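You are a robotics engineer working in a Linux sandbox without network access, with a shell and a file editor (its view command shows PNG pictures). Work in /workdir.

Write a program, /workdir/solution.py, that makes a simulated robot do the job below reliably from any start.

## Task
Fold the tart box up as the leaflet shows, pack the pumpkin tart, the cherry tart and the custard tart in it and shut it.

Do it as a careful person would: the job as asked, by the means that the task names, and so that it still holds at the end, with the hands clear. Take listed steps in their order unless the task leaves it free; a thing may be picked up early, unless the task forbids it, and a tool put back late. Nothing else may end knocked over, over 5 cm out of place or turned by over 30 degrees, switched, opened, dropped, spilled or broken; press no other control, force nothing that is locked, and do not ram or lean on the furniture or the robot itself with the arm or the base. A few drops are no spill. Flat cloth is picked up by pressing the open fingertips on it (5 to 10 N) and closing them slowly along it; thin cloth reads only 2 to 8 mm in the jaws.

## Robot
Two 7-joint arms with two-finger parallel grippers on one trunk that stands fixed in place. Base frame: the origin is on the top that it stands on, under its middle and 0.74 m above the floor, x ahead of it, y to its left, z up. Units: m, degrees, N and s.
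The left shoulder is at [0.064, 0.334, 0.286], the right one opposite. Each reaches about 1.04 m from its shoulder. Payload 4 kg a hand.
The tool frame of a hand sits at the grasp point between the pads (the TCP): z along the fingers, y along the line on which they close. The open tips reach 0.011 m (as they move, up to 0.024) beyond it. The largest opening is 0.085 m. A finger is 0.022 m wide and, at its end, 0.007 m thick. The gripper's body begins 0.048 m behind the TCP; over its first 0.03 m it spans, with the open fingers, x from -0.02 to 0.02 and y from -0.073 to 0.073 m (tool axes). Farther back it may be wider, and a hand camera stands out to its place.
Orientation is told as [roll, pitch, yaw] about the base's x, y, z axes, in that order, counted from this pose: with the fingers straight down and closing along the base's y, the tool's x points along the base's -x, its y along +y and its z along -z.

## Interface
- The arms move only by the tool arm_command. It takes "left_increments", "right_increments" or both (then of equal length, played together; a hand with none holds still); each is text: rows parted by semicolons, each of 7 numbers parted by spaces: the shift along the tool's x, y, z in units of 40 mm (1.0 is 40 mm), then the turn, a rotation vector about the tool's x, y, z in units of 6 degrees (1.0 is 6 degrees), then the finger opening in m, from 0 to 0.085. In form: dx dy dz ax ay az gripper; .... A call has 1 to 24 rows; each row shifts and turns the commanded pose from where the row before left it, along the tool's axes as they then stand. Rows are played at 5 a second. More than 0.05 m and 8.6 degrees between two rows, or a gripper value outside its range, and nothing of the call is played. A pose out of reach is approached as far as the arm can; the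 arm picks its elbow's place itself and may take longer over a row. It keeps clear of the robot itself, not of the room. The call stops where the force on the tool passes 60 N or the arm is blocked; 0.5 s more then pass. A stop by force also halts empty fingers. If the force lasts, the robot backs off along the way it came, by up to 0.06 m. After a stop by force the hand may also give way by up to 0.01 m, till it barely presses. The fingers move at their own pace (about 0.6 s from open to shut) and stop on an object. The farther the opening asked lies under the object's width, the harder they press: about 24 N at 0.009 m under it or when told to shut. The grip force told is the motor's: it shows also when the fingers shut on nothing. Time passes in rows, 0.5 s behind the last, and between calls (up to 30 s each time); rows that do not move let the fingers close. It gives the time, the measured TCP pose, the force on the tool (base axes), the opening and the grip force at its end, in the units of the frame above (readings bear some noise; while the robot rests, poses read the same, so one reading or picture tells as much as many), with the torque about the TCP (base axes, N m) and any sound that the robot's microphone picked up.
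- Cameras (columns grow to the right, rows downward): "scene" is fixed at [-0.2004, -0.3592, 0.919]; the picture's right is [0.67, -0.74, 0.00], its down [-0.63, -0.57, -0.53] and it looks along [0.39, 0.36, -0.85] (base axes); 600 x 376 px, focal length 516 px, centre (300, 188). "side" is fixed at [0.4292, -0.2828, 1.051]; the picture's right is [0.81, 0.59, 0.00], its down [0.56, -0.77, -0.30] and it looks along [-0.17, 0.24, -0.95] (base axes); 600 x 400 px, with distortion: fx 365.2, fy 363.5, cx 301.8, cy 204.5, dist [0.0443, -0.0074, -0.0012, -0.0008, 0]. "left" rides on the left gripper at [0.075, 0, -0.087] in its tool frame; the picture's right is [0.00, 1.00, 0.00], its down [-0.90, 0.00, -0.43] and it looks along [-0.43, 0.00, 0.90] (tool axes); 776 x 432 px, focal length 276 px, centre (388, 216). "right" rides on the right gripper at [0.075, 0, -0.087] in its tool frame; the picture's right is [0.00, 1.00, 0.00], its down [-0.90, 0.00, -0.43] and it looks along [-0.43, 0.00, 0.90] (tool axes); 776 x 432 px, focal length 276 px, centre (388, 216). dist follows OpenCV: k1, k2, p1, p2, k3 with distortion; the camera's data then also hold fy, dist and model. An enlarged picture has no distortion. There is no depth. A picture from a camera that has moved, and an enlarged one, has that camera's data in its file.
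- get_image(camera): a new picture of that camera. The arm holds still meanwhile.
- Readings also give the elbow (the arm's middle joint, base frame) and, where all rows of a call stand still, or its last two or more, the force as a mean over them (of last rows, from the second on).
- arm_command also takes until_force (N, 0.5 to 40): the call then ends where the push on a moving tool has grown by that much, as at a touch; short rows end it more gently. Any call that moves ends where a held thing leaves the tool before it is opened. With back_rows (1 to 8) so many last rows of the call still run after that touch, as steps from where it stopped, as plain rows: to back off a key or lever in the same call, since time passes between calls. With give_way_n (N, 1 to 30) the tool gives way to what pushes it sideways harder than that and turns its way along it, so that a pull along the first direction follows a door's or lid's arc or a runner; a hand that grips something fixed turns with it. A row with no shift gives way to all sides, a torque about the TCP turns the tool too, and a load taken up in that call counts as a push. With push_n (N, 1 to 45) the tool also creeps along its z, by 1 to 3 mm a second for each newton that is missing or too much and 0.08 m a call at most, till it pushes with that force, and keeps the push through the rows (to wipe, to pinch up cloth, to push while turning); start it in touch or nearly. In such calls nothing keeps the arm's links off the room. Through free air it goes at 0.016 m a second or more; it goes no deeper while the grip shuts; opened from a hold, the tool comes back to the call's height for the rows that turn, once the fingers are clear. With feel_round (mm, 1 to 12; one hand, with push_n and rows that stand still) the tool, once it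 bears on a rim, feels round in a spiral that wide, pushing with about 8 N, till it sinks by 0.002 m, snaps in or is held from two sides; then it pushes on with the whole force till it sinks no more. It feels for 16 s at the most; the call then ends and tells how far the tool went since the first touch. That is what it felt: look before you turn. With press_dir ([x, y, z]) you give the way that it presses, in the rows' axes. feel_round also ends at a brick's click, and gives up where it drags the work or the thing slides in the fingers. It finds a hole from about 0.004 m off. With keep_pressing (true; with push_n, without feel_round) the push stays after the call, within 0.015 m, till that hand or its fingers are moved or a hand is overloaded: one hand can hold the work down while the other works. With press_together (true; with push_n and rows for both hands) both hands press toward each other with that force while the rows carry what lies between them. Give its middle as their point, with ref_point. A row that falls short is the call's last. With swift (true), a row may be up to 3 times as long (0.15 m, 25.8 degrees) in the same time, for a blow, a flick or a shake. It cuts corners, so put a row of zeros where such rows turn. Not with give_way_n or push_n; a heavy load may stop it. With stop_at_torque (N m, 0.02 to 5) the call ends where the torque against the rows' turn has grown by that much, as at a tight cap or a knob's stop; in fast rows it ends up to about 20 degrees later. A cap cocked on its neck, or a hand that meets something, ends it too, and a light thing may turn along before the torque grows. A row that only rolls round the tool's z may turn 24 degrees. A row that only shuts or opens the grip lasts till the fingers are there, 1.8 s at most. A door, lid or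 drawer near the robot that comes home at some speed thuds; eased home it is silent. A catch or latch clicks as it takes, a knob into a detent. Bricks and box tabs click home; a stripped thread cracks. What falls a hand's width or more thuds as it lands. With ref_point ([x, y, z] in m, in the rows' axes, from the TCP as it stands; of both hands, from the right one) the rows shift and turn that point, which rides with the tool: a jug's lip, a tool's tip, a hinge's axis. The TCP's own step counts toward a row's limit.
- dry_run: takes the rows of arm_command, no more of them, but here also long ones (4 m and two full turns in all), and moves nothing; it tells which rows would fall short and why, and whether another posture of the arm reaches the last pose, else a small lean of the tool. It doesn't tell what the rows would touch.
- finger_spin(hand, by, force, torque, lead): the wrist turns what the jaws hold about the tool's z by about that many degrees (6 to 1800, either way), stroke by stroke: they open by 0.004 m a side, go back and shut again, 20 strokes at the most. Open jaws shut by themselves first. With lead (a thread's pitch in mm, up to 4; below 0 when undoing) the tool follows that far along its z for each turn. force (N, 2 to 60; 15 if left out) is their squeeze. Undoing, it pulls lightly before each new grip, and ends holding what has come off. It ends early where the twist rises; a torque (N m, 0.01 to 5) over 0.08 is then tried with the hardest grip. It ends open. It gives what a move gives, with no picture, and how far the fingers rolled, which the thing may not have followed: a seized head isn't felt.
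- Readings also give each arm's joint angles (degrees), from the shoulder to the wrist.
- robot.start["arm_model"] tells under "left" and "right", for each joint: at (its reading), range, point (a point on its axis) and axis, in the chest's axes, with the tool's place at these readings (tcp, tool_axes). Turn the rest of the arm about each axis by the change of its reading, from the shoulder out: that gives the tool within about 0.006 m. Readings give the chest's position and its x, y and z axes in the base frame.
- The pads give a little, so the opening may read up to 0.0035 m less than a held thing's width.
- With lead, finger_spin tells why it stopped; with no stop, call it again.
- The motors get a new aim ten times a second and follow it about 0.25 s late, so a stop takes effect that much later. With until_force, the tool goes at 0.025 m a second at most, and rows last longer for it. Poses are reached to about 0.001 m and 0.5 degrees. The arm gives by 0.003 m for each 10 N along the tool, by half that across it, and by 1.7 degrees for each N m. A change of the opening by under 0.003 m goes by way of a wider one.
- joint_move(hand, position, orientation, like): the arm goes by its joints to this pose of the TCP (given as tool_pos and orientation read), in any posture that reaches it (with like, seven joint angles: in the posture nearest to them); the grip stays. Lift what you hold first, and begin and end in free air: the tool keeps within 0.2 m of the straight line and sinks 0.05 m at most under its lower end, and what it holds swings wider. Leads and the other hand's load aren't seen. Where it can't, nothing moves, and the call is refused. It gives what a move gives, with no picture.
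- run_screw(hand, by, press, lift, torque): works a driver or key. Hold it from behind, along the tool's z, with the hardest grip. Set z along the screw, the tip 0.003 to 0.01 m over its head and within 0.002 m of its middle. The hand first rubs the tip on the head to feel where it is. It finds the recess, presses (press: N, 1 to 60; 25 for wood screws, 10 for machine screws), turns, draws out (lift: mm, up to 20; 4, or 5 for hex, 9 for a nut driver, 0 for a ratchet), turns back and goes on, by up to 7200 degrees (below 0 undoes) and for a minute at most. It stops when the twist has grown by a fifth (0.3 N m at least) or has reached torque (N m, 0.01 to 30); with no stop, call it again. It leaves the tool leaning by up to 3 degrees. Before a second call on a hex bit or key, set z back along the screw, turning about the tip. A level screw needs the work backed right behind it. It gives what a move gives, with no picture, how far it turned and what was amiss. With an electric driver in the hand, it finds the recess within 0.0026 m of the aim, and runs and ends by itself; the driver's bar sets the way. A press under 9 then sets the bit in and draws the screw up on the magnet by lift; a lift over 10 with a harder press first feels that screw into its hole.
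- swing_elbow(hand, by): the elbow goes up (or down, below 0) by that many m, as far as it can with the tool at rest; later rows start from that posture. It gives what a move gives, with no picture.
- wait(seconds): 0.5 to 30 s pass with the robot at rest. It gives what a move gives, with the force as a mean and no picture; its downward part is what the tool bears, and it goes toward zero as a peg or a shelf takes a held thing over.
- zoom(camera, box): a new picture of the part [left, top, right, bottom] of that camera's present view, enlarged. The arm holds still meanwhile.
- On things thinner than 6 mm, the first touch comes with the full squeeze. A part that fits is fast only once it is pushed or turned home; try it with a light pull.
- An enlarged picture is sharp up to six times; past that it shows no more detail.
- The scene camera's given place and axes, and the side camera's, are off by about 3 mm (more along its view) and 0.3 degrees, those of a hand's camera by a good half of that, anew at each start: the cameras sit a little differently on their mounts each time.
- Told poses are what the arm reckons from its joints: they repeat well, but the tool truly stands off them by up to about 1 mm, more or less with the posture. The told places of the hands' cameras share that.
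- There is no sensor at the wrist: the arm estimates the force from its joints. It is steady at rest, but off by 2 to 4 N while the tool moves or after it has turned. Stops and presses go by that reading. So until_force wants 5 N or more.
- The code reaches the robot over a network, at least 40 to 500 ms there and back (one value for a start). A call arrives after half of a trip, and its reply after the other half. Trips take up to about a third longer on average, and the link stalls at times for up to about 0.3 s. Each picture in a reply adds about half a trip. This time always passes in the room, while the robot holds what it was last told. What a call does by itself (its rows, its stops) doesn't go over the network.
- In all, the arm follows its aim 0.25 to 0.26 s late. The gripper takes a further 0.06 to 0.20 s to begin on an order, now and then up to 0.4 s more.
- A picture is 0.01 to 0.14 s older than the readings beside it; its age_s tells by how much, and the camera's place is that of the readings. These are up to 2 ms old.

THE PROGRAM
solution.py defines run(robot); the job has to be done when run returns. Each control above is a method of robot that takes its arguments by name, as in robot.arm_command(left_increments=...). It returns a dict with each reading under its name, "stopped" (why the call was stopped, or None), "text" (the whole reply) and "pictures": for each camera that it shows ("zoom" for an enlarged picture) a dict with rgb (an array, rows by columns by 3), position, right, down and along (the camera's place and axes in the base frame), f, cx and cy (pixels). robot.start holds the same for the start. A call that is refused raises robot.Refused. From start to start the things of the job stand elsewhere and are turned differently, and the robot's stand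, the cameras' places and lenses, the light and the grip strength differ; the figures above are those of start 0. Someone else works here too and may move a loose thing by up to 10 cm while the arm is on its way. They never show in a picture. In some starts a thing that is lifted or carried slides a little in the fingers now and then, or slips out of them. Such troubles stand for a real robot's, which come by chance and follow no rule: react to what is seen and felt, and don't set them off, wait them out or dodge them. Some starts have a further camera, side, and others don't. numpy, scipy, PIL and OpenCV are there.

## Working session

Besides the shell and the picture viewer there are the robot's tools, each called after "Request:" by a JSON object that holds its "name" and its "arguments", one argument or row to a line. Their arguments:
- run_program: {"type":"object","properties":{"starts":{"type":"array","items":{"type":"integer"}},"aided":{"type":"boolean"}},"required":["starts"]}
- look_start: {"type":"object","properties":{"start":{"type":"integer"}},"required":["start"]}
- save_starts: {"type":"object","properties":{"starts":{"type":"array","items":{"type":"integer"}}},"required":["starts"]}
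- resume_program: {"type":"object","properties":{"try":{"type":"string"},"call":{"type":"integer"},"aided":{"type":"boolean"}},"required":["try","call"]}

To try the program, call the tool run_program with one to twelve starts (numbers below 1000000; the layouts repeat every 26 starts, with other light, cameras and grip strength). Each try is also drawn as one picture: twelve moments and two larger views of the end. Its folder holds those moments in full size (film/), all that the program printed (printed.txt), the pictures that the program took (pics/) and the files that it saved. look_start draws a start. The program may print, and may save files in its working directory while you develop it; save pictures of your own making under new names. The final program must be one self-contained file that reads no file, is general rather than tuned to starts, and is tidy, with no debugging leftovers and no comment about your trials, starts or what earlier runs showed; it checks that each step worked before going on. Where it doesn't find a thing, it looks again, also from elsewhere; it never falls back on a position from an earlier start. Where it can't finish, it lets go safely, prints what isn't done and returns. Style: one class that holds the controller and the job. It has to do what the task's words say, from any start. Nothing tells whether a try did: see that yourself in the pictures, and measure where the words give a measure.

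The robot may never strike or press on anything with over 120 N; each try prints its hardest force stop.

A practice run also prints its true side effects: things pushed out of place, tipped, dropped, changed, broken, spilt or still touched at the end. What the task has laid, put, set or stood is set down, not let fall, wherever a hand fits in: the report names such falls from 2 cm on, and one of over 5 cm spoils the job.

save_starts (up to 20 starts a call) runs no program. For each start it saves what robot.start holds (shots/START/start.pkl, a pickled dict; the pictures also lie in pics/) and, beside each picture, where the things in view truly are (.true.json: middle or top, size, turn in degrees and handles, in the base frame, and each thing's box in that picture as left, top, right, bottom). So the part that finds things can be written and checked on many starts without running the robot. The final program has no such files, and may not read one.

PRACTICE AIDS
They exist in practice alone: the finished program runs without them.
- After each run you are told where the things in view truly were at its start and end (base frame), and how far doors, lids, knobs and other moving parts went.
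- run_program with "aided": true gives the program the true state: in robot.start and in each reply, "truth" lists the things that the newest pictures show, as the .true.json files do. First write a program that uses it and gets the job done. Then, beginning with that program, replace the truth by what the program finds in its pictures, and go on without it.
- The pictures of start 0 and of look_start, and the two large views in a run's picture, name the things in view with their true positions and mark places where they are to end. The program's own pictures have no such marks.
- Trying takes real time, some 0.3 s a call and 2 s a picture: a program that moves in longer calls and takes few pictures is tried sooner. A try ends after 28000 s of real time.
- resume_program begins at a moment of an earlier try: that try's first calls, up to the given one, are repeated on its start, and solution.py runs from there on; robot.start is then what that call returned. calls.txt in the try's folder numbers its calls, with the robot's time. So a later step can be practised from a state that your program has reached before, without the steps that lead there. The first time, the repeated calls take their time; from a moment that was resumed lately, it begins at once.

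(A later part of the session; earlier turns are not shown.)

```bash
cd /workdir; cat src/f_job.py src/z_run.py
```

```text
    # ================================================================ moving the box

    def shift_box(self, hand, hold, route):
        """Drags the flat blank, or carries the box by a wall, along a route of poses; tells whether it got there."""
        route = np.column_stack([route[:, :2], np.unwrap(route[:, 2], period=360)])
        route[1:-1] = (route[:-2] + 2 * route[1:-1] + route[2:]) / 4
        places = [in_base(hold, pose) for pose in route]
        self.travel_alone(hand, [raised(places[0], 65)] + places)
        self.glance()
        for _ in range(3):
            if not hold.grip:
                route[:, 2] = self.pose[2]
            gaps = [self.distance(self.pose, pose) for pose in route]
            if gaps[-1] < 7 or min(gaps) > 25:
                break
            ahead = [in_base(hold, pose) for pose in route[min(np.argmin(gaps) + 1, len(route) - 1):]]
            self.travel_alone(hand, [in_base(raised(hold, 55), self.pose)] + ahead)
            if hold.grip:
                self.play(hand, [hold], 15)
                if self.set_grip(hand, 0) > 13:
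                    raise Trouble('the fingers did not shut on the wall')
                self.carry(hand, [place._replace(grip=0) for place in ahead], 18)
                self.set_grip(hand, hold.grip)
            else:
                self.hold_down(hand, hold, 16)
                lag = 6 * unit((route[-1] - self.pose) * (1, 1, 0))
                self.move({hand: ahead + [ahead[-1]._replace(point=ahead[-1].point + lag)]}, 13, push_n=16)
            self.pose = route[-1]
            self.look()
        return self.distance(self.pose, route[-1]) < 16

    def carry(self, hand, places, step):
        """Moves a hand that holds something, and gives up if that leaves the fingers."""
        self.loaded = True
        self.move({hand: places}, step)
        self.loaded = False

    def make_room(self, steps):
        """Brings the box to where the first of the steps can be done: gives the hand, the way and its help."""
        step = steps[0]
        if sum(name == step.name for name, *_ in self.tried) > 1:
            self.plan.clear()
        for _ in range(5):
            if step.name not in self.plan or self.distance(self.pose, self.plan[step.name][0]) > 25:
                cost, self.plan = self.plan_moves(steps)
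                if cost >= 1e6:
                    break
            if all(self.shift_box(*move) for move in self.plan.pop(step.name)[1]):
                (slack,), ((hand, way, keys),) = self.best_ways(step, self.folds, self.pose[None])
                if slack > LEAST_SLACK:
                    self.plan[step.name] = self.pose, []
                    self.tried.append((step.name, hand, way))
                    return HANDS[hand], step.ways[way], (step.ways[way].helps or [None])[keys]
        raise Trouble('the box did not come to a place with room')

    # ================================================================ the steps

    def fold_steps(self, s):
        """The steps that fold the box up to its open lid, beginning with the side wall on side `s`."""
        return [self.side_step(s), self.side_step(-s),
                self.ear_step(s, 1), self.ear_step(-s, 1), self.ear_step(-s, -1), self.ear_step(s, -1),
                self.front_step(), self.wing_step(s), self.wing_step(-s), self.flap_step(),
                self.back_step(), self.lid_step()]

    @staticmethod
    def holders(spots, away, facings=(0, 60, -60), leans=(0, 0.3)):
        """The key places, hover and touch, of each way to hold the card down; `away` is the bearing from the work."""
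        slopes = [lean * heading(away + angle)[:2] for lean in leans for angle in ((0, 55, -55) if lean else (0,))]
        places = [tips_at(*spot, CARD, away + facing, slope) for slope in slopes for spot in spots for facing in facings]
        return [[raised(place, 70), place] for place in places]

    def check(self, least):
        """Looks whether each crease has kept its least angle."""
        self.look(*least)
        return all(self.folds[name] >= angle for name, angle in least.items())

    @staticmethod
    def pusher(x, y, outward, spin=0):
        """Places of a fingertip whose flat face pushes toward a crease, by its distance from it and its height."""
        return lambda u, z: tips_at(*((x, y) + (u + 11) * heading(outward)[:2]), z, outward + spin)

    def raise_edge(self, hand, at, name, width):
        """Lifts a flat panel by pressing on its edge, and brings the fingertip under it."""
        if self.folds[name] < 10:
            self.play(hand, [at(width + 6, 30), at(width + 6, 6)], 20)
            table = self.feel_table(hand)
            inward, edge = at(0, 0).point - at(1, 0).point, fingertips(at(width, table))
            # The card gives way a little, till the holding hand bears the push.
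            for presses in ((2, 8, 12), *[(EDGE_PRESS + 1,)] * 3):
                before = self.pose
                self.play(hand, [at(width - press, table) for press in presses])
                slipped = (in_box(fingertips(self.measured(hand)), self.pose) - edge) @ inward
                if slipped > 8:
                    break
                self.pose = self.pose + slipped * inward @ yawed(-self.pose[2])
                if in_box(self.pose * (1, 1, 0), before) @ inward < 2.5:
                    break
            arc = [at(width * np.cos(a) - EDGE_PRESS * np.cos(1.5 * a), table + width * np.sin(a))
                   for a in np.radians([0, 7, 14, 21, 28, 35, 42])]
            self.play(hand, [*arc, at(0.8 * width, 0.6 * width)])
        self.play(hand, [at(width + 7, 0.5 * width), at(width + 7, 1.5), at(width, 1.5)], 20)

    def feel_table(self, hand):
        height = self.feel_down(hand, 12, 6)
        if height is not None and height > 2.2:
            raise Trouble('the fingertip did not land on the table')
        return 0.3 if height is None else height + 0.1

    def side_step(self, s):
        def fold(hand, at):
            self.raise_edge(hand, at, name, 41.2)
            self.play(hand, [at(*p) for p in ((38, 2), (30, 8), (20, 16), (8, 22), (-5, 23), (-15, 21), (-23, 19))], 7)
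            self.pause(15)
            self.play(hand, [at(-15, 25), at(20, 25), at(35, 35)], 15)
            self.folds[name] = 82.0
            return self.check({name: 74})

        name, outward, ways = ('side', s), 90 - 90 * s, []
        for spin, y in itertools.product((0, 180), (0, -50, 50)):
            at, helps = self.pusher(84 * s, y, outward, spin), self.holders([(-56 * s, y)], outward + 180)
            ways.append(Way([at(47, 70), at(47, 0), at(-23, 19)], helps, at))
        return Step(f'the {SIDE_NAMES[s]} side wall', {name: 82.0}, ways, 45, fold)

    def ear_step(self, s, end):
        def at(facing, angle, gap=0.0, z=14.0):
            normal, along = heading(angle) * (s, end, 0), heading(angle + 90) * (s, end, 0)
            half = 11 * abs(normal @ heading(facing)) + 12 * abs(normal @ heading(facing + 90))
            hinge = np.array([s * (84 + 17 / np.tan(np.radians(max(self.folds['side', s], 76)))), end * 73.3, z])
            return tips_at(*(hinge + 30 * along + (half + CARD / 2 + gap) * normal), facing)

        def nudge(facing):
            # Folding its ears leaves the wall leaning out, and the ears' tips in the front wall's way.
            half = 11 * abs(heading(facing)[0]) + 10 * abs(heading(facing)[1])
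            return [at(facing, 75, 4, 30)] + [tips_at(s * (x + half), y, 30, facing)
                                              for x, y in ((102, -96), (102, -60), (83.5, -60), (83.5, -60), (100, -60))]

        def fold(hand, facing):
            again = self.folds[name] > 60
            peak = (158 if end < 0 else 166) + 4 * again
            self.play(hand, [at(facing, -10, 10, 70), at(facing, -10, 10),
                             *[at(facing, angle) for angle in np.linspace(0, peak, 10)]], 20)
            self.pause(3 + 3 * again)
            self.play(hand, [at(facing, angle) for angle in (140, 115, 90, 75)] + (nudge(facing) if end < 0 else []))
            self.folds[name] = 90.0
            return self.check({name: 82 if end < 0 else 88})

        name, outward = ('front ear' if end < 0 else 'back ear', s), bearing(np.array([s, end]))
        helps = self.holders([(-48 * s, -42 * end)], outward + 180)
        ways = [Way([at(facing, -10, 10, 70), at(facing, -10, 10), at(facing, 75), at(facing, 165)], helps, facing)
                for facing in outward + np.array([45, -45, 0, 90, -90])]
        return Step(f'the {SIDE_NAMES[s]} {name[0]}', {name: 90.0}, ways, 20, fold)

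    def front_step(self):
        def on_inner(front, rim):
            a, b = np.radians([front, front + rim + 6])
            return 76.5 + 41.3 * np.cos(a) + 32 * np.cos(b), 0.5 + 41.3 * np.sin(a) + 32 * np.sin(b)

        def astride(x, facing, grip, z):
            return tips_at(x, grip / 2 - 78, z, facing, grip=grip)

        def fold(hand, detail):
            x, facing = detail
            at = self.pusher(x, 0, -90)
            self.play(hand, [at(171, 30), at(171, 6)], 20)
            if self.folds['rim'] + self.folds['inner'] < 15:
                table = self.feel_table(hand)
                self.play(hand, [at(164, table), at(157, table), at(157, table + 5), at(156, table + 12), at(154, 20),
                                 at(151, 28), at(147, 36), at(139, 38), at(131, 38)], 9)
                self.play(hand, [at(150, 44), at(171, 40), at(171, 6)], 30)
            self.play(hand, [at(*p) for p in ((160, 7), (152, 15), (144, 23), (134, 30), (122, 34))], 12)
            # The inner wall is kept high till the front wall stands, lest it drag the ears along.
            self.play(hand, [at(*on_inner(*p)) for p in ((12, 74), (22, 72), (32, 70), (42, 68), (52, 66), (62, 64),
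                                                         (74, 64), (77, 74), (78, 84), (79, 92))])
            # The fingers turn on the inner wall and open astride it. The inner one follows its edge down and slips off it.
            self.play(hand, [tips_at(x, y, z, facing, grip=grip) for y, z, grip in (
                (-50, 47, 0), (-61, 47, 20), (-71, 47, 40), (-71, 47, 40), (-70, 39, 40))])
            self.play(hand, [astride(x, facing, *p) for p in ((40, 35), (43, 32), (43, 28))], 7)
            self.play(hand, [astride(x, facing, *p) for p in ((40, 22), (37, 16))], 7)
            self.play(hand, [astride(x, facing, *p) for p in ((37, 9), (33, 5))], 7)
            self.play(hand, [tips_at(x, y, 5, facing, grip=grip) for y, grip in ((-66, 27), (-69, 20))]
                      + [tips_at(x, y, 5, facing, grip=15)._replace(grip=0) for y in (-72, -74, -74, -72)])
            squeezed = self.measured(hand).grip < 12
            self.set_grip(hand, 30)
            self.play(hand, [tips_at(x, -72, 58, facing, grip=30), *[tips_at(x, -73, 54, facing)] * 4])
            if squeezed:
                self.feel_down(hand, 19, 25)
            self.folds.update(rolled)
            return self.check({'front': 84, 'inner': 80}) and squeezed

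        rolled, ways = {'front': 89.0, 'rim': 82.0, 'inner': 97.0, ('side', 1): 88.0, ('side', -1): 88.0,
                        ('front ear', 1): 90.0, ('front ear', -1): 90.0}, []
        for s in (1, -1):
            at, helps = self.pusher(-10 * s, 0, -90), self.holders([(25 * s, 50)], 90, leans=(0.2, 0.35))
            ways += [Way([at(171, 70), at(171, 0), at(49, 46), astride(-10 * s, facing, 40, 36),
                          astride(-10 * s, facing, 12, 10)], helps, (-10 * s, facing)) for facing in (0, 180)]
        return Step('the front wall', rolled, ways, 45, fold)

    def wing_step(self, s):
        def fold(hand, at):
            self.raise_edge(hand, at, name, 32.7)
            self.play(hand, [at(*p) for p in ((26, 2), (22, 5.5), (18, 9.5), (14, 13), (4, 17), (-5, 18))], 12)
            self.play(hand, [at(-8, 20), at(25, 22), at(30, 35)])
            self.folds[name] = 50.0
            return self.check({name: 38})

        name, outward, ways = ('wing', s), 90 - 90 * s, []
        for spin, y in itertools.product((0, 180), (200, 175, 228)):
            at, helps = self.pusher(79.6 * s, y, outward, spin), self.holders([(-53 * s, y)], outward + 180)
            ways.append(Way([at(39, 70), at(39, 0), at(-8, 18)], helps, at))
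        return Step(f'the {SIDE_NAMES[s]} wing', {name: 50.0}, ways, 45, fold)

    def flap_step(self):
        def fold(hand, at):
            self.raise_edge(hand, at, 'flap', 32.7)
            self.play(hand, [at(*p) for p in ((26, 2), (22, 5.5), (18, 9.5), (14, 13), (4, 17), (-6, 18), (-13, 17),
                                              (-19, 14), (-27, 12), (-31, 8), (-31, 6))], 12)
            self.pause(8)
            self.play(hand, [at(-21, 20), at(25, 22)])
            self.folds['flap'] = 103.0
            return self.check({'flap': 96})

        ways = []
        for x in (0, -45, 45):
            at, helps = self.pusher(x, 260.3, 90), self.holders([(x, 140)], -90, leans=(0.2, 0.35))
            ways.append(Way([at(39, 70), at(39, 0), at(-31, 9)], helps, at))
        return Step('the flap', {'flap': 103.0}, ways, 45, fold)

    def back_step(self):
        def pinch(facing, back, lid, grip=0.0, off=0.0):
            tilt = np.radians(back + lid + 8)
            y, z = lid_point(back, lid, 142.9) + (9 + off) * np.array([-np.sin(tilt), np.cos(tilt)])
            return tips_at(0, y, z, facing, (0, -np.tan(tilt)))._replace(grip=grip)

        def under(angle, drop):
            return at(76.5 + 181 * np.cos(np.radians(angle)), 1.5 + 181 * np.sin(np.radians(angle)) - drop)

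        def fold(hand, facing):
            # Pulling the lid up by its flap, kept straight, breaks the back wall's crease and not the lid's.
            back, lid = self.folds['back'], self.folds['lid']
            if back < 15:
                self.play(hand, [pinch(facing, back, lid, 30, 50), pinch(facing, back, lid, 30)], 20)
                self.set_grip(hand, 0)
                self.play(hand, [pinch(facing, *p) for p in [(back + 2, lid + 2), (max(back, 8), 4), (15, 4), (22, 4),
                                                             (29, 4), *[(35, 4)] * 6, (24, 3), (14, 0)]])
                self.set_grip(hand, 30)
                self.play(hand, [pinch(facing, 14, 0, 30, 45)])
            self.play(hand, [at(272, 100), at(272, 40)])
            self.play(hand, [at(272, 8), at(260, 8), *[under(angle, 24) for angle in (10, 13, 17, 22, 30, 40)]], 20)
            self.play(hand, [*[under(angle, 26) for angle in (50, 60, 70, 80)], at(*top)], 30)
            self.pause(3)
            self.play(hand, [under(70, 26), under(50, 26), at(240, 120), at(240, 170)])
            self.folds.update(raised_folds)
            return self.check({'back': 22})

        at, top, raised_folds = self.pusher(0, 0, 90), lid_point(76, 22, 144.4) - np.array([0, 28]), {
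            'back': 38.0, 'lid': 8.0}
        helps = self.holders([(0, -18), (0, -35)], -90, (0, 90, -90), (0.3, 0.45))
        ways = [Way([pinch(facing, 0, 0, 30, 60), pinch(facing, 0, 0, 30), pinch(facing, 35, 4), at(272, 100),
                     at(272, 8), at(*top)], helps, facing) for facing in (0, 180)]
        return Step('the back wall', raised_folds, ways, 30, fold)

    def lid_step(self):
        def behind(back, lid, gap=0.0):
            y, z = lid_point(back, lid, 120)
            return at(y + gap, z)

        def fold(hand, stop):
            back, lid = self.folds['back'], self.folds['lid']
            self.play(OTHER[hand], [raised(stop, 60), stop, stop._replace(point=stop.point + (0, 10, 0))], 20)
            self.play(hand, [behind(back, lid, 45), *[behind(*p) for p in (
                (back, lid), (58, 18), (68, 22), (78, 28), (88, 35), (90, 43), (90, 50))]], 30)
            self.pause(12)
            self.play(hand, [*[behind(*p) for p in ((85, 38), (70, 28), (52, 18))], at(175, 150), at(185, 215)])
            self.play(OTHER[hand], [stop._replace(point=stop.point - (0, 5, 0))])
            self.folds.update(creased)
            return self.check({'back': 40, 'lid': 18})

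        at, creased = self.pusher(0, 0, 90), {'back': 47.0, 'lid': 25.0}
        stop = tips_at(0, -100, 15, -90, (0, -0.3))
        way = Way([at(250, 170), behind(38, 8, 45), behind(78, 28), behind(90, 50)], [[raised(stop, 60), stop]], stop)
        return Step('the lid', creased, [way], 0, fold)

    def grasps(self, hand, tart, lean):
        """The base-frame places in which a hand can take a tart, each with its slack."""
        places = [tips_at(*tart[:2], tart[2] - TART_TOP + 8, facing, lean * heading(facing)[:2], 72)
                  for facing in range(0, 360, 20)]
        low = stacked(places)
        return places, np.min([self.joint_slack(hand, low)[0], self.hand_slack(hand, raised(low, 50)),
                               self.alone_slack(hand, low)], 0)

    def tart_step(self, name):
        def pack(hand, detail):
            self.take_tart(hand, name, *detail)
            return self.set_tart(hand, name, detail[1])

        (x, y, facing), ways = TART_SLOTS[name], []
        for lean in (0, 0.2, -0.2, 0.4, -0.4):
            hands = {hand: min(self.grasps(hand, self.tarts[name], lean)[1].max(), AMPLE_SLACK - 25 * abs(lean))
                     for hand in HANDS}
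            slots = [tips_at(x, y, CARD + 3, way, lean * heading(way)[:2], 53) for way in (facing, facing + 180)]
            ways += [Way([raised(slot, 48), raised(slot, 3)], (), (lean, slot), hands) for slot in slots]
        return Step(f'the {name} tart', {}, ways, 0, pack, name)

    def take_tart(self, hand, name, lean, slot):
        for _ in range(4):
            places, slack = self.grasps(hand, self.tarts[name], lean)
            slack = np.minimum(slack, self.off_card(stacked(places), card_above(self.folds, 12)) + 6)
            if slack.max() < 2 * LEAST_SLACK:
                raise Trouble('the tart cannot be taken this way')
            spins = [abs(wrap(bearing(place.axes[:, 0]) - bearing(slot.axes[:, 0]) - self.pose[2])) for place in places]
            grasp = places[np.argmax(np.minimum(slack, 20) - np.array(spins) / 30 + 3 * np.minimum(slack, 0))]
            self.travel_alone(hand, [raised(grasp, 70), grasp, in_base(slot, self.pose)])
            shift = self.look_for_tart(hand, name)
            if np.linalg.norm(shift) < 12:
                break
            self.chart_room()
        else:
            raise Trouble('the tart was not where it had been seen')
        grasp = grasp._replace(point=grasp.point + shift)
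        self.move({hand: [raised(grasp, 40), raised(grasp, 14)]}, 15)
        height = self.feel_down(hand, 36, 7)
        if height is None or height > self.tarts[name][2] - 5:
            raise Trouble('the fingers did not come down beside the tart')
        self.move({hand: [raised(self.aim[hand], 3 + tip_length(53) - tip_length(72))]})
        if not 50 < self.set_grip(hand, TART_GRIP) < 57:
            raise Trouble('the fingers did not shut on the tart')

    def look_for_tart(self, hand, name):
        """Finds a tart again, from farther off if need be; gives its shift."""
        before = self.tarts[name]
        found = self.find_tarts([self.snap(hand)], [name], before, 140)
        if not found:
            found = self.find_tarts(self.survey(), [name]) or self.find_tarts([self.view_of(before)], [name])
            if not found:
                raise Trouble(f'the {name} tart was not found')
            self.tarts.update(found)
            return np.full(3, np.inf)
        self.tarts.update(found)
        return self.tarts[name] - before

    def set_tart(self, hand, name, slot):
        slot = slot._replace(grip=TART_GRIP)
        start = raised(self.aim[hand], 52 - fingertips(self.aim[hand])[2])
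        path = self.leg(hand, start, in_base(raised(slot, 46), self.pose), self.aim[OTHER[hand]])[1]
        if path is None:
            raise Trouble('the tart has no clear path')
        self.carry(hand, path, 30)
        self.play(hand, [raised(slot, 14)], 15)
        self.feel_down(hand, 14, 6)
        self.set_grip(hand, 62)
        self.tarts[name] = placed(fingertips(slot) * (1, 1, 0) + UP * (CARD + TART_TOP), self.pose)
        self.look()
        self.look_for_tart(hand, name)
        if np.linalg.norm((in_box(self.tarts[name], self.pose) - fingertips(slot))[:2]) > 10:
            return False
        del self.tarts[name]
        return True

    def tuck_step(self):
        def at(s, facing, x, back, lid, inward=27.0, roll=0.2, up=0.0):
            y, z = lid_point(back, lid, 130, inward)
            return tips_at(s * (x + 11), y - 12 * roll, z - 12 + up, facing, (0.06 * s, roll))

        def tuck(hand, facings):
            def both(rows, step):
                self.move({side: [in_base(at(s, facings[s], *row), self.pose) for row in rows]
                           for side, s in ((hand, 1), (OTHER[hand], -1))}, step)

            back, lid = self.folds['back'], self.folds['lid']
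            both([(118, back, lid, 23, 0.2, 50), (118, back, lid, 23), (104, back, lid, 23),
                  *[(x, back, lid, inward) for x, inward in ((98, 24), (92, 25), (86, 26), (81, 27), (76, 27))]], 40)
            both([(76, b, l, 27, roll) for b, l, roll in (
                (back + 3, lid + 10, 0.05), (back + 12, lid + 17, -0.1), (back + 24, lid + 21, -0.2), (86, 50, -0.2),
                (90, 57, -0.2), (90, 64, -0.2), (90, 66, -0.1), (90, 70, 0))], 20)
            both([(84, 90, 70, 27, 0), (104, 90, 70, 27, 0), (104, 90, 70, 27, 0, 70)], 40)
            self.folds.update(tucked)
            return self.check({'lid': 55, ('wing', 1): 80, ('wing', -1): 80})

        tucked = {'back': 90.0, 'lid': 66.0, ('wing', 1): 88.0, ('wing', -1): 88.0}
        rows = [(118, 47, 25, 23, 0.2, 50), (118, 47, 25, 23), (76, 47, 25), (76, 71, 46, 27, -0.2),
                (76, 90, 64, 27, -0.2), (104, 90, 70, 27, 0)]
        ways = [Way([at(1, one, *row) for row in rows], [[at(-1, two, *row) for row in rows]], {1: one, -1: two})
                for one, two in ((0, 180), (0, 0), (180, 180))]
        return Step('the wings', tucked, ways, 0, tuck)

    def shut_step(self):
        def shut(hand, place):
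            self.play(hand, [raised(place, 61)])
            self.feel_down(hand, 61, 15)
            self.pause(5)
            self.lift_hands(hand, height=130)
            self.folds['lid'] = 91.0
            self.pause(3)
            return self.check({'lid': 88})

        places = [tips_at(0, -35, 39, facing) for facing in range(0, 360, 45)]
        return Step('the lid shut', {'lid': 91.0}, [Way([raised(place, 95), place], (), place) for place in places],
                    0, shut)

    # ================================================================ the job

    def attempt(self, steps):
        """One attempt at the first of the steps; tells whether it worked."""
        step = steps[0]
        hand, way, keys = self.make_room(steps)
        if keys:
            self.travel({hand: in_base(way.keys[0], self.pose), OTHER[hand]: in_base(keys[0], self.pose)})
            self.glance()
        if step.force:
            self.hold_down(OTHER[hand], keys[-1], step.force)
            self.glance()
        elif not keys and not step.tart:
            self.travel_alone(hand, [in_base(key, self.pose) for key in way.keys])
            self.glance()
        return step.method(hand, way.detail)

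    def let_go(self):
        """Sets down a tart that is still held, opens the fingers and lifts both hands clear."""
        self.loaded = False
        for hand in HANDS:
            opening = self.measured(hand).grip
            with contextlib.suppress(Trouble, self.robot.Refused):
                if self.aim[hand].grip == TART_GRIP and opening > TART_GRIP + 2:
                    self.feel_down(hand, fingertips(self.aim[hand])[2], 6)
                if hand != self.holder and fingertips(self.aim[hand])[2] < 200:
                    self.set_grip(hand, min(opening + 14, 85))
            with contextlib.suppress(Trouble, self.robot.Refused):
                self.lift_hands(hand)

    def remaining(self, side, done):
        """The steps that are still to do, as things now lie."""
        steps = self.fold_steps(side) + [self.tart_step(name) for name in TARTS if name in self.tarts]
        return [step for step in steps + [self.tuck_step(), self.shut_step()] if step.name not in done]

    def run(self):
        done, setbacks, troubled = [], 0, False
        try:
            self.take_stock()
        except (Trouble, self.robot.Refused) as trouble:
            print(f'Nothing is done: {trouble}')
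            return
        side = min((1, -1), key=lambda s: self.plan_moves(self.fold_steps(s)[:2])[0])
        while (steps := self.remaining(side, done)) and setbacks < 7:
            try:
                if troubled:
                    self.look(*steps[0].folds)
                troubled, setbacks = False, setbacks + 1
                if self.attempt(steps):
                    done, setbacks = done + [steps[0].name], 0
            except (Trouble, self.robot.Refused) as trouble:
                print(f'{steps[0].name}: {trouble}')
                troubled, setbacks = True, setbacks + troubled
                self.let_go()
        if steps:
            self.let_go()
            print('Not done:', ', '.join(step.name for step in steps))
def run(robot):
    TartBoxPacker(robot).run()
```

```bash
cd /workdir; cat src/d_see.py dev/devsub.py
```

```text
    # ================================================================ pictures

    def snap(self, hand):
        """A picture from a hand's camera, with the robot's own parts masked."""
        return self.to_view(hand, self.call('get_image', camera=hand)['pictures'][hand])

    def to_view(self, hand, picture):
        colour = cv2.cvtColor(np.asarray(picture['rgb'], np.float32) / 255, cv2.COLOR_RGB2Lab)
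        view = View(hand, colour, None, np.array(picture['position']) * 1000,
                    np.array([picture['right'], picture['down'], picture['along']], float),
                    float(picture['f']), np.array([picture['cx'], picture['cy']]) - 0.5)
        return view._replace(clear=self.not_robot(view))

    def not_robot(self, view):
        """The mask of the pixels that show no part of the robot."""
        rows, columns = view.colour.shape[:2]
        v, u = np.mgrid[1.5:rows:4, 1.5:columns:4]
        rays = unit(np.dstack([u - view.centre[0], v - view.centre[1], np.full_like(u, view.focal)]) @ view.axes)
        hidden = np.zeros(u.shape, bool)
        rods = [(np.array(a, float), np.array(b, float), radius) for a, b, radius in MAST]
        for hand in HANDS:
            place, shoulder = self.measured(hand), self.shoulder[hand]
            elbow, wrist = self.reading(hand, 'elbow') * 1000, place.point - place.axes[:, 2] * WRIST
            rods += [(shoulder * (1, 1, 0), shoulder, 50), (shoulder, elbow, 52), (elbow, wrist, 48)]
            blocks = hand_blocks(place.grip)
            if hand == view.hand:
                blocks = blocks[:-2]
            else:
                rods.append((wrist, place.point - place.axes[:, 2] * 140, 50))
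            start, slope = (view.origin - place.point) @ place.axes, 1 / (rays @ place.axes + 1e-9)
            for low, high in blocks:
                one, two = (low - start) * slope, (high - start) * slope
                hidden |= np.maximum(np.minimum(one, two).max(-1), 0) < np.maximum(one, two).min(-1)
        for a, b, radius in rods:
            hidden |= segment_gap(view.origin, view.origin + rays * 1500, a, b) < radius
        hidden = cv2.dilate(hidden.astype(np.uint8), np.ones((3, 3), np.uint8))
        return 1 - cv2.resize(hidden, (columns, rows), interpolation=cv2.INTER_NEAREST)

    def camera(self, view):
        """The camera's place and axes, corrected by what is known of its mounting error."""
        error = self.mount_error[6 * HANDS.index(view.hand):][:6]
        axes = Rotation.from_rotvec(np.radians(error[3:])).as_matrix() @ view.axes
        return view.origin - error[:3] @ axes, axes

    def project(self, view, points):
        origin, axes = self.camera(view)
        seen = (points - origin) @ axes.T
        return view.centre + view.focal * seen[..., :2] / np.maximum(seen[..., 2:], 1.0)

    @staticmethod
    def sample(image, pixels):
        """The image's values at sub-pixel places; zero outside it."""
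        flat = np.clip(pixels, -9, 9999).reshape(len(pixels), -1, 2).astype(np.float32)
        values = cv2.remap(image, flat, None, cv2.INTER_LINEAR)
        return values.reshape(pixels.shape[:-1] + image.shape[2:])

    def from_above(self, view, image, height, corner=MAP_CORNER, cell=MAP_CELL, shape=MAP_SHAPE):
        """An image of this view laid onto the level plane at this height, and where it is valid."""
        origin, axes = self.camera(view)
        lens = np.array([[view.focal, 0, view.centre[0]], [0, view.focal, view.centre[1]], [0, 0, 1]])
        plane = np.column_stack([[0, cell, 0], [cell, 0, 0], np.array([*corner, height]) - origin])
        warp = lens @ axes @ plane
        laid, valid = (cv2.warpPerspective(one, warp, shape[::-1], flags=cv2.INTER_LINEAR | cv2.WARP_INVERSE_MAP)
                       for one in (image, view.clear))
        in_front = np.add.outer(warp[2, 1] * np.arange(shape[0]), warp[2, 0] * np.arange(shape[1])) + warp[2, 2] > 30
        return laid, cv2.erode(valid * in_front, np.ones((3, 3), np.uint8)).astype(np.float32)

    # ================================================================ seeing the box

    def edges_in(self, view, pose, folds):
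        """The card's edge samples that this view shows."""
        frames = list(panel_frames(folds).values())
        spin, shift = (np.array([frame[i] for frame in frames]) for i in (0, 1))
        origin, axes = self.camera(view)
        eyes = np.einsum('pji,pj->pi', spin, in_box(origin, pose) - shift)
        inner_face = eyes[EDGE_PANEL, 2] > CARD / 2
        bend = np.array([folds[name] for name in CREASES] + [0.0])[EDGE_CREASE]
        corner = CARD / 2 * np.tan(np.radians(np.clip(bend, 0, 100)) / 2) * np.where(inner_face, -1, 0.7)
        flat = EDGE_POINT + EDGE_NORMAL * corner[:, None] + np.outer(inner_face, UP * CARD)
        sight = unit(eyes[EDGE_PANEL] - flat)
        cut_face = (EDGE_CREASE < 0) & ((sight * EDGE_NORMAL).sum(1) > 0.05)
        shown = cut_face | (((EDGE_CREASE < 0) | (bend > 40)) & (np.abs(sight[:, 2]) > 0.15))
        spins = spin[EDGE_PANEL]
        points = np.einsum('nij,nj->ni', spins, flat) + shift[EDGE_PANEL]
        normals = np.einsum('nij,nj->ni', spins, EDGE_NORMAL)
        for index, (_, corners) in enumerate(PANELS.values()):
            target = (points - np.where(cut_face, 0.0, 2.5)[:, None] * normals - shift[index]) @ spin[index]
            share = (CARD / 2 - eyes[index, 2]) / (target[:, 2] - eyes[index, 2] + 1e-9)
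            crossing = eyes[index] + (target - eyes[index]) * share[:, None]
            shown &= (EDGE_PANEL == index) | (share < 0) | (share > 1) | (outside_by(corners, crossing) > 1.0)
        through = spins[:, :, 2] * np.where(inner_face, -CARD, CARD)[:, None] * cut_face[:, None]
        pixel, along, out, back = (self.project(view, placed(points + step, pose))
                                   for step in (0, np.cross(normals, spins[:, :, 2]), normals + through, through))
        across = unit((along - pixel)[:, ::-1] * (1, -1))
        across *= np.sign((across * (out - pixel)).sum(1, keepdims=True))
        for offset in (-4, 4):
            shown &= self.sample(view.clear, pixel + offset * across) > 0
        points = placed(points, pose)
        scale = view.focal / np.maximum((points - origin) @ axes[2], 1.0)
        band = ((back - pixel) * across).sum(1)
        return Edges(np.flatnonzero(shown), *(one[shown] for one in (points, pixel, across, scale, band)))

    def edge_strength(self, view, edges, reach):
        """Pixel offsets across each edge, and how much the picture looks like that edge at each."""
        count = int(np.ceil(2 * np.clip(reach * np.median(edges.scale), 1.0, 40)))
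        width = np.clip(np.round(2 * edges.band), 3, 24).astype(int)[:, None]
        steps = (np.arange(-count - 4, count + width.max() + 4) + 0.5) / 2
        tangent = edges.across[:, ::-1] * (1, -1) * edges.scale[:, None]
        line = edges.pixel[:, None] + steps[None, :, None] * edges.across[:, None]
        profile = sum(self.sample(view.colour, line + slide * tangent[:, None]) for slide in (-2, -1, 0, 1, 2)) / 5
        total = np.pad(np.cumsum(profile, 1), ((0, 0), (1, 0), (0, 0)))
        rows, at = np.arange(len(width))[:, None], np.arange(2 * count + 1)[None] + 4
        inside, band, beyond = ((total[rows, end] - total[rows, start]) / (end - start)[..., None]
                                for start, end in ((at - 3, at), (at, at + width), (at + width, at + width + 3)))
        paleness = np.array([1.0, -1.0, 0.0])
        dark_band = (inside - band) @ paleness + 0.5 * np.clip((beyond - band) @ paleness, 0, None)
        step = np.linalg.norm((inside - band) * (0.7, 1.4, 1.4), axis=-1)
        contrast = np.where(edges.band[:, None] > 0.8, np.clip(dark_band, 0, None), step)
        strength = contrast / (contrast + 12) * (0.25 + 0.75 * self.cardness(view.hand, inside))
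        return np.arange(-count, count + 1) / 2, strength

    def cardness(self, hand, colour):
        """How much a colour is the card's, whatever the brightness."""
        tint = colour[..., 1:] / (colour[..., :1] + 16)
        return np.exp(-(((tint - self.card_tint[hand]) / (0.09, 0.13)) ** 2).sum(-1))

    def match_edges(self, view, edges, reach):
        """For each edge the pixel offset at which it is seen, and the strength there."""
        offsets, strength = self.edge_strength(view, edges, reach)
        span = np.maximum(reach * edges.scale, 1.5)[:, None]
        best = np.argmax((strength * np.exp(-0.5 * (offsets / span) ** 2))[:, 1:-1], 1) + 1
        left, peak, right = (strength[np.arange(len(best)), best + i] for i in (-1, 0, 1))
        nudge = np.clip((right - left) / np.maximum(2 * (2 * peak - left - right), 1e-4), -1, 1)
        return offsets[best] + nudge / 2, peak

    def fit_box(self, views, pose, folds, slack, reaches, learn=False):
        """Fits the box pose, its folds (within `slack`) and the cameras' mounting errors to the views.

        Returns the pose, the folds, the share of edges that agree, and the pose's uncertainty in mm.
        """
        creases, mounts = slice(3, 3 + len(CREASES)), slice(3 + len(CREASES), 15 + len(CREASES))
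        size = mounts.stop + 3 * len(views)
        known_error, pose = self.mount_error.copy(), np.array(pose, float)
        start = np.r_[pose, [folds[name] for name in CREASES], known_error, np.zeros(3 * len(views))]
        spread = np.r_[30, 30, 10, [slack[name] for name in CREASES], np.full(12, np.inf), [0.5] * 3 * len(views)]
        prior = np.diag(1 / spread ** 2)
        prior[mounts, mounts] = self.mount_information
        state = start.copy()
        for reach in reaches:
            information, pull, agree, count = prior.copy(), prior @ (start - state), 0.0, 0
            frames = panel_frames(folds)
            pivots = placed([frames[n][0] @ CREASE_LINES[n][0] + frames[n][1] for n in CREASES], pose)
            hinges = np.array([frames[n][0] @ CREASE_LINES[n][1] for n in CREASES]) @ turn(UP, pose[2]).T
            for number, view in enumerate(views):
                own = slice(mounts.stop + 3 * number, mounts.stop + 3 * number + 3)
                view = view._replace(origin=view.origin - state[own])
                edges = self.edges_in(view, pose, folds)
                if len(edges.index) < 10:
                    continue
                offset, strength = self.match_edges(view, edges, reach)
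                origin, axes = self.camera(view)
                seen = (edges.point - origin) @ axes.T
                # The edge's shift in mm for a shift of its point, in the camera's and in the base's axes.
                lens = np.column_stack([edges.across, -(edges.across * seen[:, :2]).sum(1) / seen[:, 2]])
                base = lens @ axes
                slope = np.zeros((len(offset), size))
                slope[:, :2], slope[:, own] = base[:, :2], base
                slope[:, 2] = np.radians(np.cross(edges.point - pose * (1, 1, 0), base)[:, 2])
                slope[:, creases] = CARRIES[EDGE_PANEL[edges.index]] * np.radians(
                    (np.cross(hinges, edges.point[:, None] - pivots) * base[:, None]).sum(-1))
                first = mounts.start + 6 * HANDS.index(view.hand)
                slope[:, first:first + 6] = np.hstack([lens, np.radians(np.cross(seen, lens))])
                miss = offset / edges.scale
                noise = 0.6 + 0.7 / edges.scale
                weight = (np.clip(strength / 0.35, 0, 1) ** 2 * np.where(EDGE_CREASE[edges.index] < 0, 1.0, 0.25)
                          / (1 + (miss / (0.3 * reach + 0.3 / edges.scale)) ** 2) ** 2 / noise ** 2 / 2)
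                information += slope.T @ (slope * weight[:, None])
                pull += slope.T @ (weight * miss)
                cut = EDGE_CREASE[edges.index] < 0
                agree += (cut & (strength > 0.15) & (np.abs(miss) < 0.6 + 0.6 / edges.scale)).sum()
                count += cut.sum()
            state += np.linalg.solve(information, pull)
            pose, folds = state[:3].copy(), dict(zip(CREASES, state[creases]))
            self.mount_error = state[mounts].copy()
        covariance = np.linalg.inv(information)
        agreement = agree / max(count, 60)
        if learn and agreement > 0.55:
            self.mount_information = np.linalg.inv(covariance[mounts, mounts])
        else:
            self.mount_error = known_error
        doubt = np.sqrt(covariance[0, 0] + covariance[1, 1] + covariance[2, 2] * np.radians(120) ** 2)
        return pose, folds, agreement, doubt

    def scan_folds(self, views, pose, folds, ranges):
        """The folds with the named creases set to those of their angles at which the edges show best."""
        moving = CARRIES[:, [CREASES.index(name) for name in ranges]].any(1)
        best = (-1.0, folds)
        for angles in itertools.product(*ranges.values()):
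            trial, total, count = {**folds, **dict(zip(ranges, angles))}, 0.0, 0
            for view in views:
                edges = self.edges_in(view, pose, trial)
                keep = moving[EDGE_PANEL[edges.index]] & (EDGE_CREASE[edges.index] < 0)
                if keep.any():
                    total += self.edge_strength(view, Edges(*(one[keep] for one in edges)), 1.6)[1].max(1).sum()
                    count += keep.sum()
            best = max(best, (total / (count + 8), trial), key=lambda pair: pair[0])
        return best[1], best[0]

    def search_box(self, views, folds, centre, half, yaws):
        """The likeliest poses of the box, folded like this, within `half` of `centre`."""
        cut = EDGE_CREASE < 0
        frames = list(panel_frames(folds).values())
        spin, shift = (np.array([frame[i] for frame in frames])[EDGE_PANEL[cut]] for i in (0, 1))
        points = np.einsum('nij,nj->ni', spin, EDGE_POINT[cut] + UP * CARD / 2) + shift
        tangents = np.einsum('nij,nj->ni', spin, np.cross(EDGE_NORMAL[cut], UP))
        level = np.abs(tangents[:, 2]) < 0.3
        return self.sweep(views, points[level], bearing(tangents[level]) + 90, centre, half, yaws)

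    def sweep(self, views, points, normals, centre, half, yaws):
        """The poses at which a shape's level edges (points, bearings of their normals) show best."""
        cell, bins = 2.0, 8
        margin = np.linalg.norm(points[:, :2], axis=1).max() + 10
        levels, level_of = np.unique(np.round((points[:, 2] - 2) / 8) * 8 + 2, return_inverse=True)
        corner = np.asarray(centre, float) - half - margin
        shape = tuple(2 * np.ceil((np.asarray(half) + margin) / cell).astype(int))
        maps = []
        for level in levels:
            total, seen = np.zeros((bins, shape[0] // 2, shape[1] // 2), np.float32), 0.6
            for view in views:
                laid, valid = self.from_above(view, view.colour, level, corner, cell, shape)
                laid = cv2.GaussianBlur(laid, (0, 0), 0.8) * np.float32([0.7, 1.4, 1.4])
                dx, dy = np.gradient(laid, axis=(0, 1))
                xx, xy, yy = ((p * q).sum(-1) for p, q in ((dx, dx), (dx, dy), (dy, dy)))
                for k, angle in enumerate(np.arange(bins) * 2 * np.pi / bins):
                    aligned = ((xx - yy) * np.cos(angle) + 2 * xy * np.sin(angle)) / (xx + yy + 6) * valid
                    total[k] += cv2.dilate(aligned.astype(np.float32), np.ones((3, 3), np.uint8))[::2, ::2]
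                seen = seen + valid[::2, ::2]
            maps.append(total / seen)
        rows, columns = (np.asarray(half) / cell).astype(int)
        scores = np.zeros((len(yaws), rows, columns), np.float32)
        for score, yaw in zip(scores, yaws):
            cells = np.round((placed(points, (margin, margin, yaw))[:, :2]) / (2 * cell)).astype(int)
            kinds = np.round((normals + yaw) * bins / 180).astype(int) % bins
            for (row, column), kind, level in zip(cells, kinds, level_of):
                score += maps[level][kind, row:row + rows, column:column + columns]
        peaks = np.argwhere(scores == ndimage.maximum_filter(scores, 7))
        peaks = peaks[np.argsort(-scores[tuple(peaks.T)])[:4]]
        return [np.array([*(corner + margin + 2 * cell * peak[1:]), yaws[peak[0]]]) for peak in peaks]

    def learn_tint(self, views, pose):
        """Takes the card's tint for each camera from the flat blank."""
        spots = placed([(x, y, CARD) for x in range(-70, 71, 20) for y in range(-150, 280, 20)], pose)
        for hand in HANDS:
            colours = np.vstack([self.sample(view.colour, pixels)[self.sample(view.clear, pixels) > 0]
                                 for view in views if view.hand == hand for pixels in [self.project(view, spots)]])
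            if len(colours) > 30:
                self.card_tint[hand] = np.median(colours[:, 1:] / (colours[:, :1] + 16), 0)

    # ================================================================ seeing the room and the tarts

    def agreement_at(self, views, height, corner=MAP_CORNER, cell=MAP_CELL, shape=MAP_SHAPE):
        """How well the views' textures agree on a level plane: high where a surface truly lies there."""
        textures, seen = [], 0
        for view in views:
            laid, valid = self.from_above(view, np.log(cv2.GaussianBlur(view.colour[..., 0], (0, 0), 0.9) + 10),
                                          height, corner, cell, shape)
            valid = cv2.erode(valid, np.ones((5, 5), np.uint8))
            fine = laid - cv2.GaussianBlur(laid, (0, 0), 2.5)
            textures.append(valid * fine / np.sqrt(cv2.blur(fine * fine, (7, 7)) + 0.005 ** 2))
            seen = seen + valid
        pairs = sum(textures) ** 2 - sum(one * one for one in textures)
        return cv2.blur(pairs, (9, 9)) / (cv2.blur(seen * (seen - 1), (9, 9)) + 0.8)


    def board_points(self):
        return [] if self.board is None else placed(BOARD_POINTS, self.board)

    def chart_table(self, views):
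        """Maps the table top and the open air beyond its edges; all else counts as standing in the way."""
        corner, cell = np.array([-1200.0, -1600.0]), 8.0
        floor = cv2.GaussianBlur(self.agreement_at(views, -TABLE_HEIGHT, corner, cell, (400, 400)), (0, 0), 4)
        air = np.zeros(MAP_SHAPE, bool)
        for view in views:
            below = view.origin + (MAP_POINTS - view.origin) * (1 + TABLE_HEIGHT / view.origin[2])
            air |= self.from_above(view, view.clear, 0)[1] * self.sample(
                floor, (below[..., :2] - corner)[..., ::-1] / cell) > 0.15
        table = cv2.GaussianBlur(self.agreement_at(views, 0), (0, 0), 2) > 0.22
        known = [*placed(card_points(self.folds, filled=True), self.pose), *self.board_points()]
        table |= near_points(known, 30) | near_points([(0, 0, 0), *self.shoulder.values()], 115)
        free = signed_distance(signed_distance(table | air, MAP_CELL) > -14, MAP_CELL) > 14
        gaps, _ = ndimage.label(~free)
        free |= np.bincount(gaps.ravel())[gaps] * MAP_CELL ** 2 < 6000
        self.free = signed_distance(free, MAP_CELL) > 10
        beyond = signed_distance(signed_distance(air & ~table, MAP_CELL) > 15, MAP_CELL) > -15
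        self.table = signed_distance(free & ~beyond, MAP_CELL) - 25

    def chart_room(self):
        """Maps how far each point over the table lies from everything that is in the way."""
        cell = 2 * MAP_CELL
        points = MAP_POINTS[::2, ::2, None] + np.outer(np.arange(0, 400, cell), UP)
        x, y, z = np.moveaxis(points, -1, 0)
        overhead = (z > 290) & (x > 0) & (x + np.abs(y) < 620) & (np.abs(y) < 370)
        low = near_points(self.board_points(), 8) | near_points(self.tarts.values(), TART_RADIUS)
        free = (self.free[::2, ::2, None] | overhead) & ~(low[::2, ::2, None] & (z <= 30))
        near = (x < 140) & (z >= 12)
        for a, b, radius in [*MAST, *((shoulder * (1, 1, 0), shoulder, 48) for shoulder in self.shoulder.values())]:
            free[near] &= segment_gap(points[near], points[near], np.array(a), np.array(b)) > radius
        self.room = signed_distance(free, cell)
        self.chart_rests()

    def spot_tarts(self, view, centre, half, height):
        """The tarts that a view shows near a point, taken to have their tops at this height: name, place, score."""
        cell, corner = 1.5, np.asarray(centre[:2]) - half - 36
        shape = tuple(np.broadcast_to(2 * (np.asarray(half) + 36) / cell, 2).astype(int))
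        laid, valid = self.from_above(view, view.colour, height, corner, cell, shape)
        tint = cv2.GaussianBlur(laid[..., 1:] / (laid[..., :1] + 16), (0, 0), 1.0)
        marks = np.dstack([tint[..., 0], tint[..., 1] - 2 * tint[..., 0]])
        rays = heading(np.arange(0, 360, 22.5))[:, :2] / cell

        def ring(image, radius):
            return np.array([cv2.warpAffine(image, np.float32([[1, 0, -dy], [0, 1, -dx]]), shape[::-1])
                             for dx, dy in rays * radius])

        seen = ring(valid, 19) * ring(valid, 26) > 0.99
        contrast = np.arctan((ring(marks, 19) - ring(marks, 26)) / 0.2) * seen[..., None]
        score = np.sort(contrast, 0)[2:9].mean(0).max(-1) * (seen.sum(0) >= 13)
        spotted = []
        for peak in np.argwhere((score > 0.55) & (score == ndimage.maximum_filter(score, 21))):
            patch = tuple(slice(max(at - 6, 0), at + 7) for at in peak)
            middle = np.array([part.start for part in patch]) + ndimage.center_of_mass(
                (score[patch] - 0.7 * score[tuple(peak)]).clip(0))
            filling = self.sample(tint, np.vstack([middle + rays * radius for radius in (6, 12, 17)])[:, ::-1])
            colour = np.median(filling, 0)
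            blotchy = np.median(np.linalg.norm(filling - colour, axis=1)) / np.linalg.norm(colour)
            for name, (low, high, depth) in FILLINGS.items():
                merit = score[tuple(peak)] - blotchy / 2
                if low < bearing(colour) < high and np.linalg.norm(colour) > depth and merit > 0.55:
                    spotted.append((name, np.array([*(corner + cell * middle), height]), merit))
        return spotted


import pickle, time, traceback, inspect, os
np.set_printoptions(precision=1, suppress=True, linewidth=250)
TN = {'left side': ('side', -1), 'right side': ('side', 1), 'left front ear': ('front ear', -1), 'right front ear': ('front ear', 1),
      'left back ear': ('back ear', -1), 'right back ear': ('back ear', 1), 'front wall': 'front', 'wall top': 'rim', 'inner wall': 'inner',
      'back wall': 'back', 'lid': 'lid', 'left lid wing': ('wing', -1), 'right lid wing': ('wing', 1), 'lid flap': 'flap'}
SH = {n: (n if isinstance(n, str) else ''.join(w[0] for w in n[0].split()) + '+-'[n[1] < 0]) for n in CREASES}
def fl(f, names=None): return ' '.join(f'{SH[n]}={f[n]:.0f}' for n in (CREASES if names is None else names) if n in f and (names is not None or abs(f[n]) > 2.5))
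def true_pose(T):
    b = T['tart box']; A = []; Bq = []
    for n, l in (('left side', (-84, 0)), ('right side', (84, 0)), ('front wall', (0, -76.5)), ('back wall', (0, 76.5))):
        if n in T: A.append(l); Bq.append(np.array(T[n]['pivot'][:2]) * 1000)
    A = np.array(A + [(0, 0)], float); Bq = np.array(Bq + [np.array(b['centre'][:2]) * 1000]); a = np.radians(b['yaw']); A0 = A - A.mean(0); B0 = Bq - Bq.mean(0)
    r = A0 @ np.array([[np.cos(a), np.sin(a)], [-np.sin(a), np.cos(a)]]); a += (r[:, 0] * B0[:, 1] - r[:, 1] * B0[:, 0]).sum() / ((A0 ** 2).sum() + 3400)
    c = Bq.mean(0) - A.mean(0) @ np.array([[np.cos(a), np.sin(a)], [-np.sin(a), np.cos(a)]])
    return np.array([*c, np.degrees(a)])


class Dev(TartBoxPacker):
    def __init__(s, robot):
        s.n = 0; s.T = {}; s.recs = []; s.metas = {}; s.lf = open('log.txt', 'w'); s.tf = open('trace.txt', 'w'); s.t0 = time.time(); s.cur = ''
        super().__init__(robot)
    def log(s, *a):
        print(f'[{s.n} t{s.state["time"]:.0f}]', *a, file=s.lf, flush=True); print('##', *a, file=s.tf, flush=True)
    def call(s, name, **a):
        try: r = super().call(name, **a)
        except s.robot.Refused as e:
            s.n += 1; s.log('REFUSED', name, str(e)[:300]); raise
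        s.n += 1
        s.elb = min(s.elb, s.reading('right', 'elbow')[1])
        if name != 'get_image': s.T = {}
        for t in r.get('truth') or []:
            if name == 'get_image': s.T[t['name'].replace('tart box ', '')] = t
        who = [f.function for f in inspect.stack(0)[1:7] if f.function not in ('move', 'play', 'call', 'attempt', 'run')][:2]
        out = []
        for h in HANDS:
            if f'{h}_increments' in a or a.get('hand') == h or name == 'wait':
                m = s.measured(h); p = fingertips(m); F = s.reading(h, 'force')
                if s.pose is not None: p = in_box(p, s.pose); F = F @ yawed(s.pose[2])
                el = s.reading(h, 'elbow') * 1000 - s.arm_line(h, m)[1]
                out.append(f'{h[0]} {p} F{F} g{m.grip:.1f} el{np.linalg.norm(el):.0f}')
        note = ' | '.join(l for l in r['text'].split('\n') if re.search('stopped|reach|heard|short|fell|slid', l))[:260]
        if name not in ('get_image', 'zoom'): print(s.n, f't{r["time"]:.0f}', '<'.join(who), *out, note, file=s.tf, flush=True)
        if re.search('heard', note): s.log('heard', note[note.index('heard'):][:60])
        return r
    def snap(s, hand):
        pic = s.call('get_image', camera=hand)['pictures'][hand]; v = s.to_view(hand, pic)
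        s.metas[id(v.colour)] = dict(n=s.n, hand=hand, pic={k: x for k, x in pic.items() if k != 'rgb'},
                                     r={k: x for k, x in s.state.items() if k.startswith(('left_', 'right_', 'time'))}, T=dict(s.T))
        return v
    def dump(s):
        pickle.dump(s.recs, open('recs.pkl', 'wb'))
        pickle.dump({k: getattr(s, k) for k in KEEP}, open(f'state.pkl', 'wb'))
    def truth(s):
        pose = true_pose(s.T) if 'tart box' in s.T else None
        return pose, {TN[n]: float(t['now']) for n, t in s.T.items() if n in TN}
    def see_box(s, views, worked):
        rec = dict(step=s.cur, views=[s.metas[id(v.colour)] for v in views], pose=s.pose.copy(), folds=dict(s.folds), worked=worked,
                   err=s.mount_error.copy(), info=s.mount_information.copy(), tint=dict(s.card_tint), tarts=dict(s.tarts))
        tp, tf = s.truth(); rec.update(tp=tp, tf=tf, T=dict(s.T)); s.recs.append(rec)
        sure = super().see_box(views, worked); pose, folds = s.pose, s.folds
        if tp is not None:
            d = pose - tp; d[2] = wrap(d[2]); tp[2] = pose[2] - d[2]; mv = tp - rec['pose']
            s.log(f'  look mv{mv} err{d}', fl({n: folds[n] - tf[n] for n in tf if abs(folds[n] - tf[n]) > 3}), s.dbg, '' if sure else 'UNSURE', '| true ' + fl(tf, worked) if worked else '',
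                  f'tilt {s.T["tart box"]["tilt"]}' if s.T['tart box'].get('tilt') else '')
            if USE_TRUTH: s.pose, s.folds = tp, {**folds, **tf}; return True
        else: s.log(f'  look moved{pose - rec["pose"]}', fl(folds, worked), getattr(s, 'dbg', ''), '' if sure else 'UNSURE')
        return sure
    def take_stock(s):
        super().take_stock(); s.log('stock', s.pose, 'board', s.board, {k: v[:2] for k, v in s.tarts.items()})
        pickle.dump({k: getattr(s, k) for k in KEEP}, open('map.pkl', 'wb'))
    def plan_moves(s, steps):
        t = time.time(); total, plan = super().plan_moves(steps)
        s.log(f'plan {len(steps)} cost {total:.1f} moves {sum(len(m) for _, m in plan.values())} {time.time() - t:.0f}s'); return total, plan
    def shift_box(s, hand, hold, route):
        s.log('shift', hand, fingertips(hold)[:2], 'to', route[-1]); return super().shift_box(hand, hold, route)
    def make_room(s, steps):
        hand, way, keys = r = super().make_room(steps)
        s.log('  way', hand, [w is way for w in steps[0].ways].index(True), [k is keys for k in way.helps].index(True) if keys else '',
              'slack %.0f' % s.best_ways(steps[0], s.folds, s.pose[None])[0][0]); return r
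    def attempt(s, steps):
        s.cur = steps[0].name; s.log('STEP', s.cur); s.dump()
        try: ok = super().attempt(steps)
        except Trouble as e:
            s.log('TROUBLE', e, '<'.join(f'{f.name}' for f in traceback.extract_tb(e.__traceback__)[:1:-1][:4])); s.bad += 1
            if s.bad > MAX_BAD: raise SystemExit
            raise
        if not ok:
            s.log('FAILED', fl(s.folds)); s.bad += 1
            if s.bad > MAX_BAD: raise SystemExit
        return ok
    bad = 0; elb = 0; dbg = ''


KEEP = ('pose', 'board', 'tarts', 'free', 'table', 'room', 'folds', 'mount_error', 'mount_information', 'card_tint')


def run(robot):
    P = Dev(robot)
    try: P.run()
    except SystemExit: P.log('gave up')
    except Exception: P.log('CRASH', traceback.format_exc()[-900:])
    P.log('END', fl(P.folds), 'real %.0f' % (time.time() - P.t0), 'elbow', P.elb); P.dump()
```

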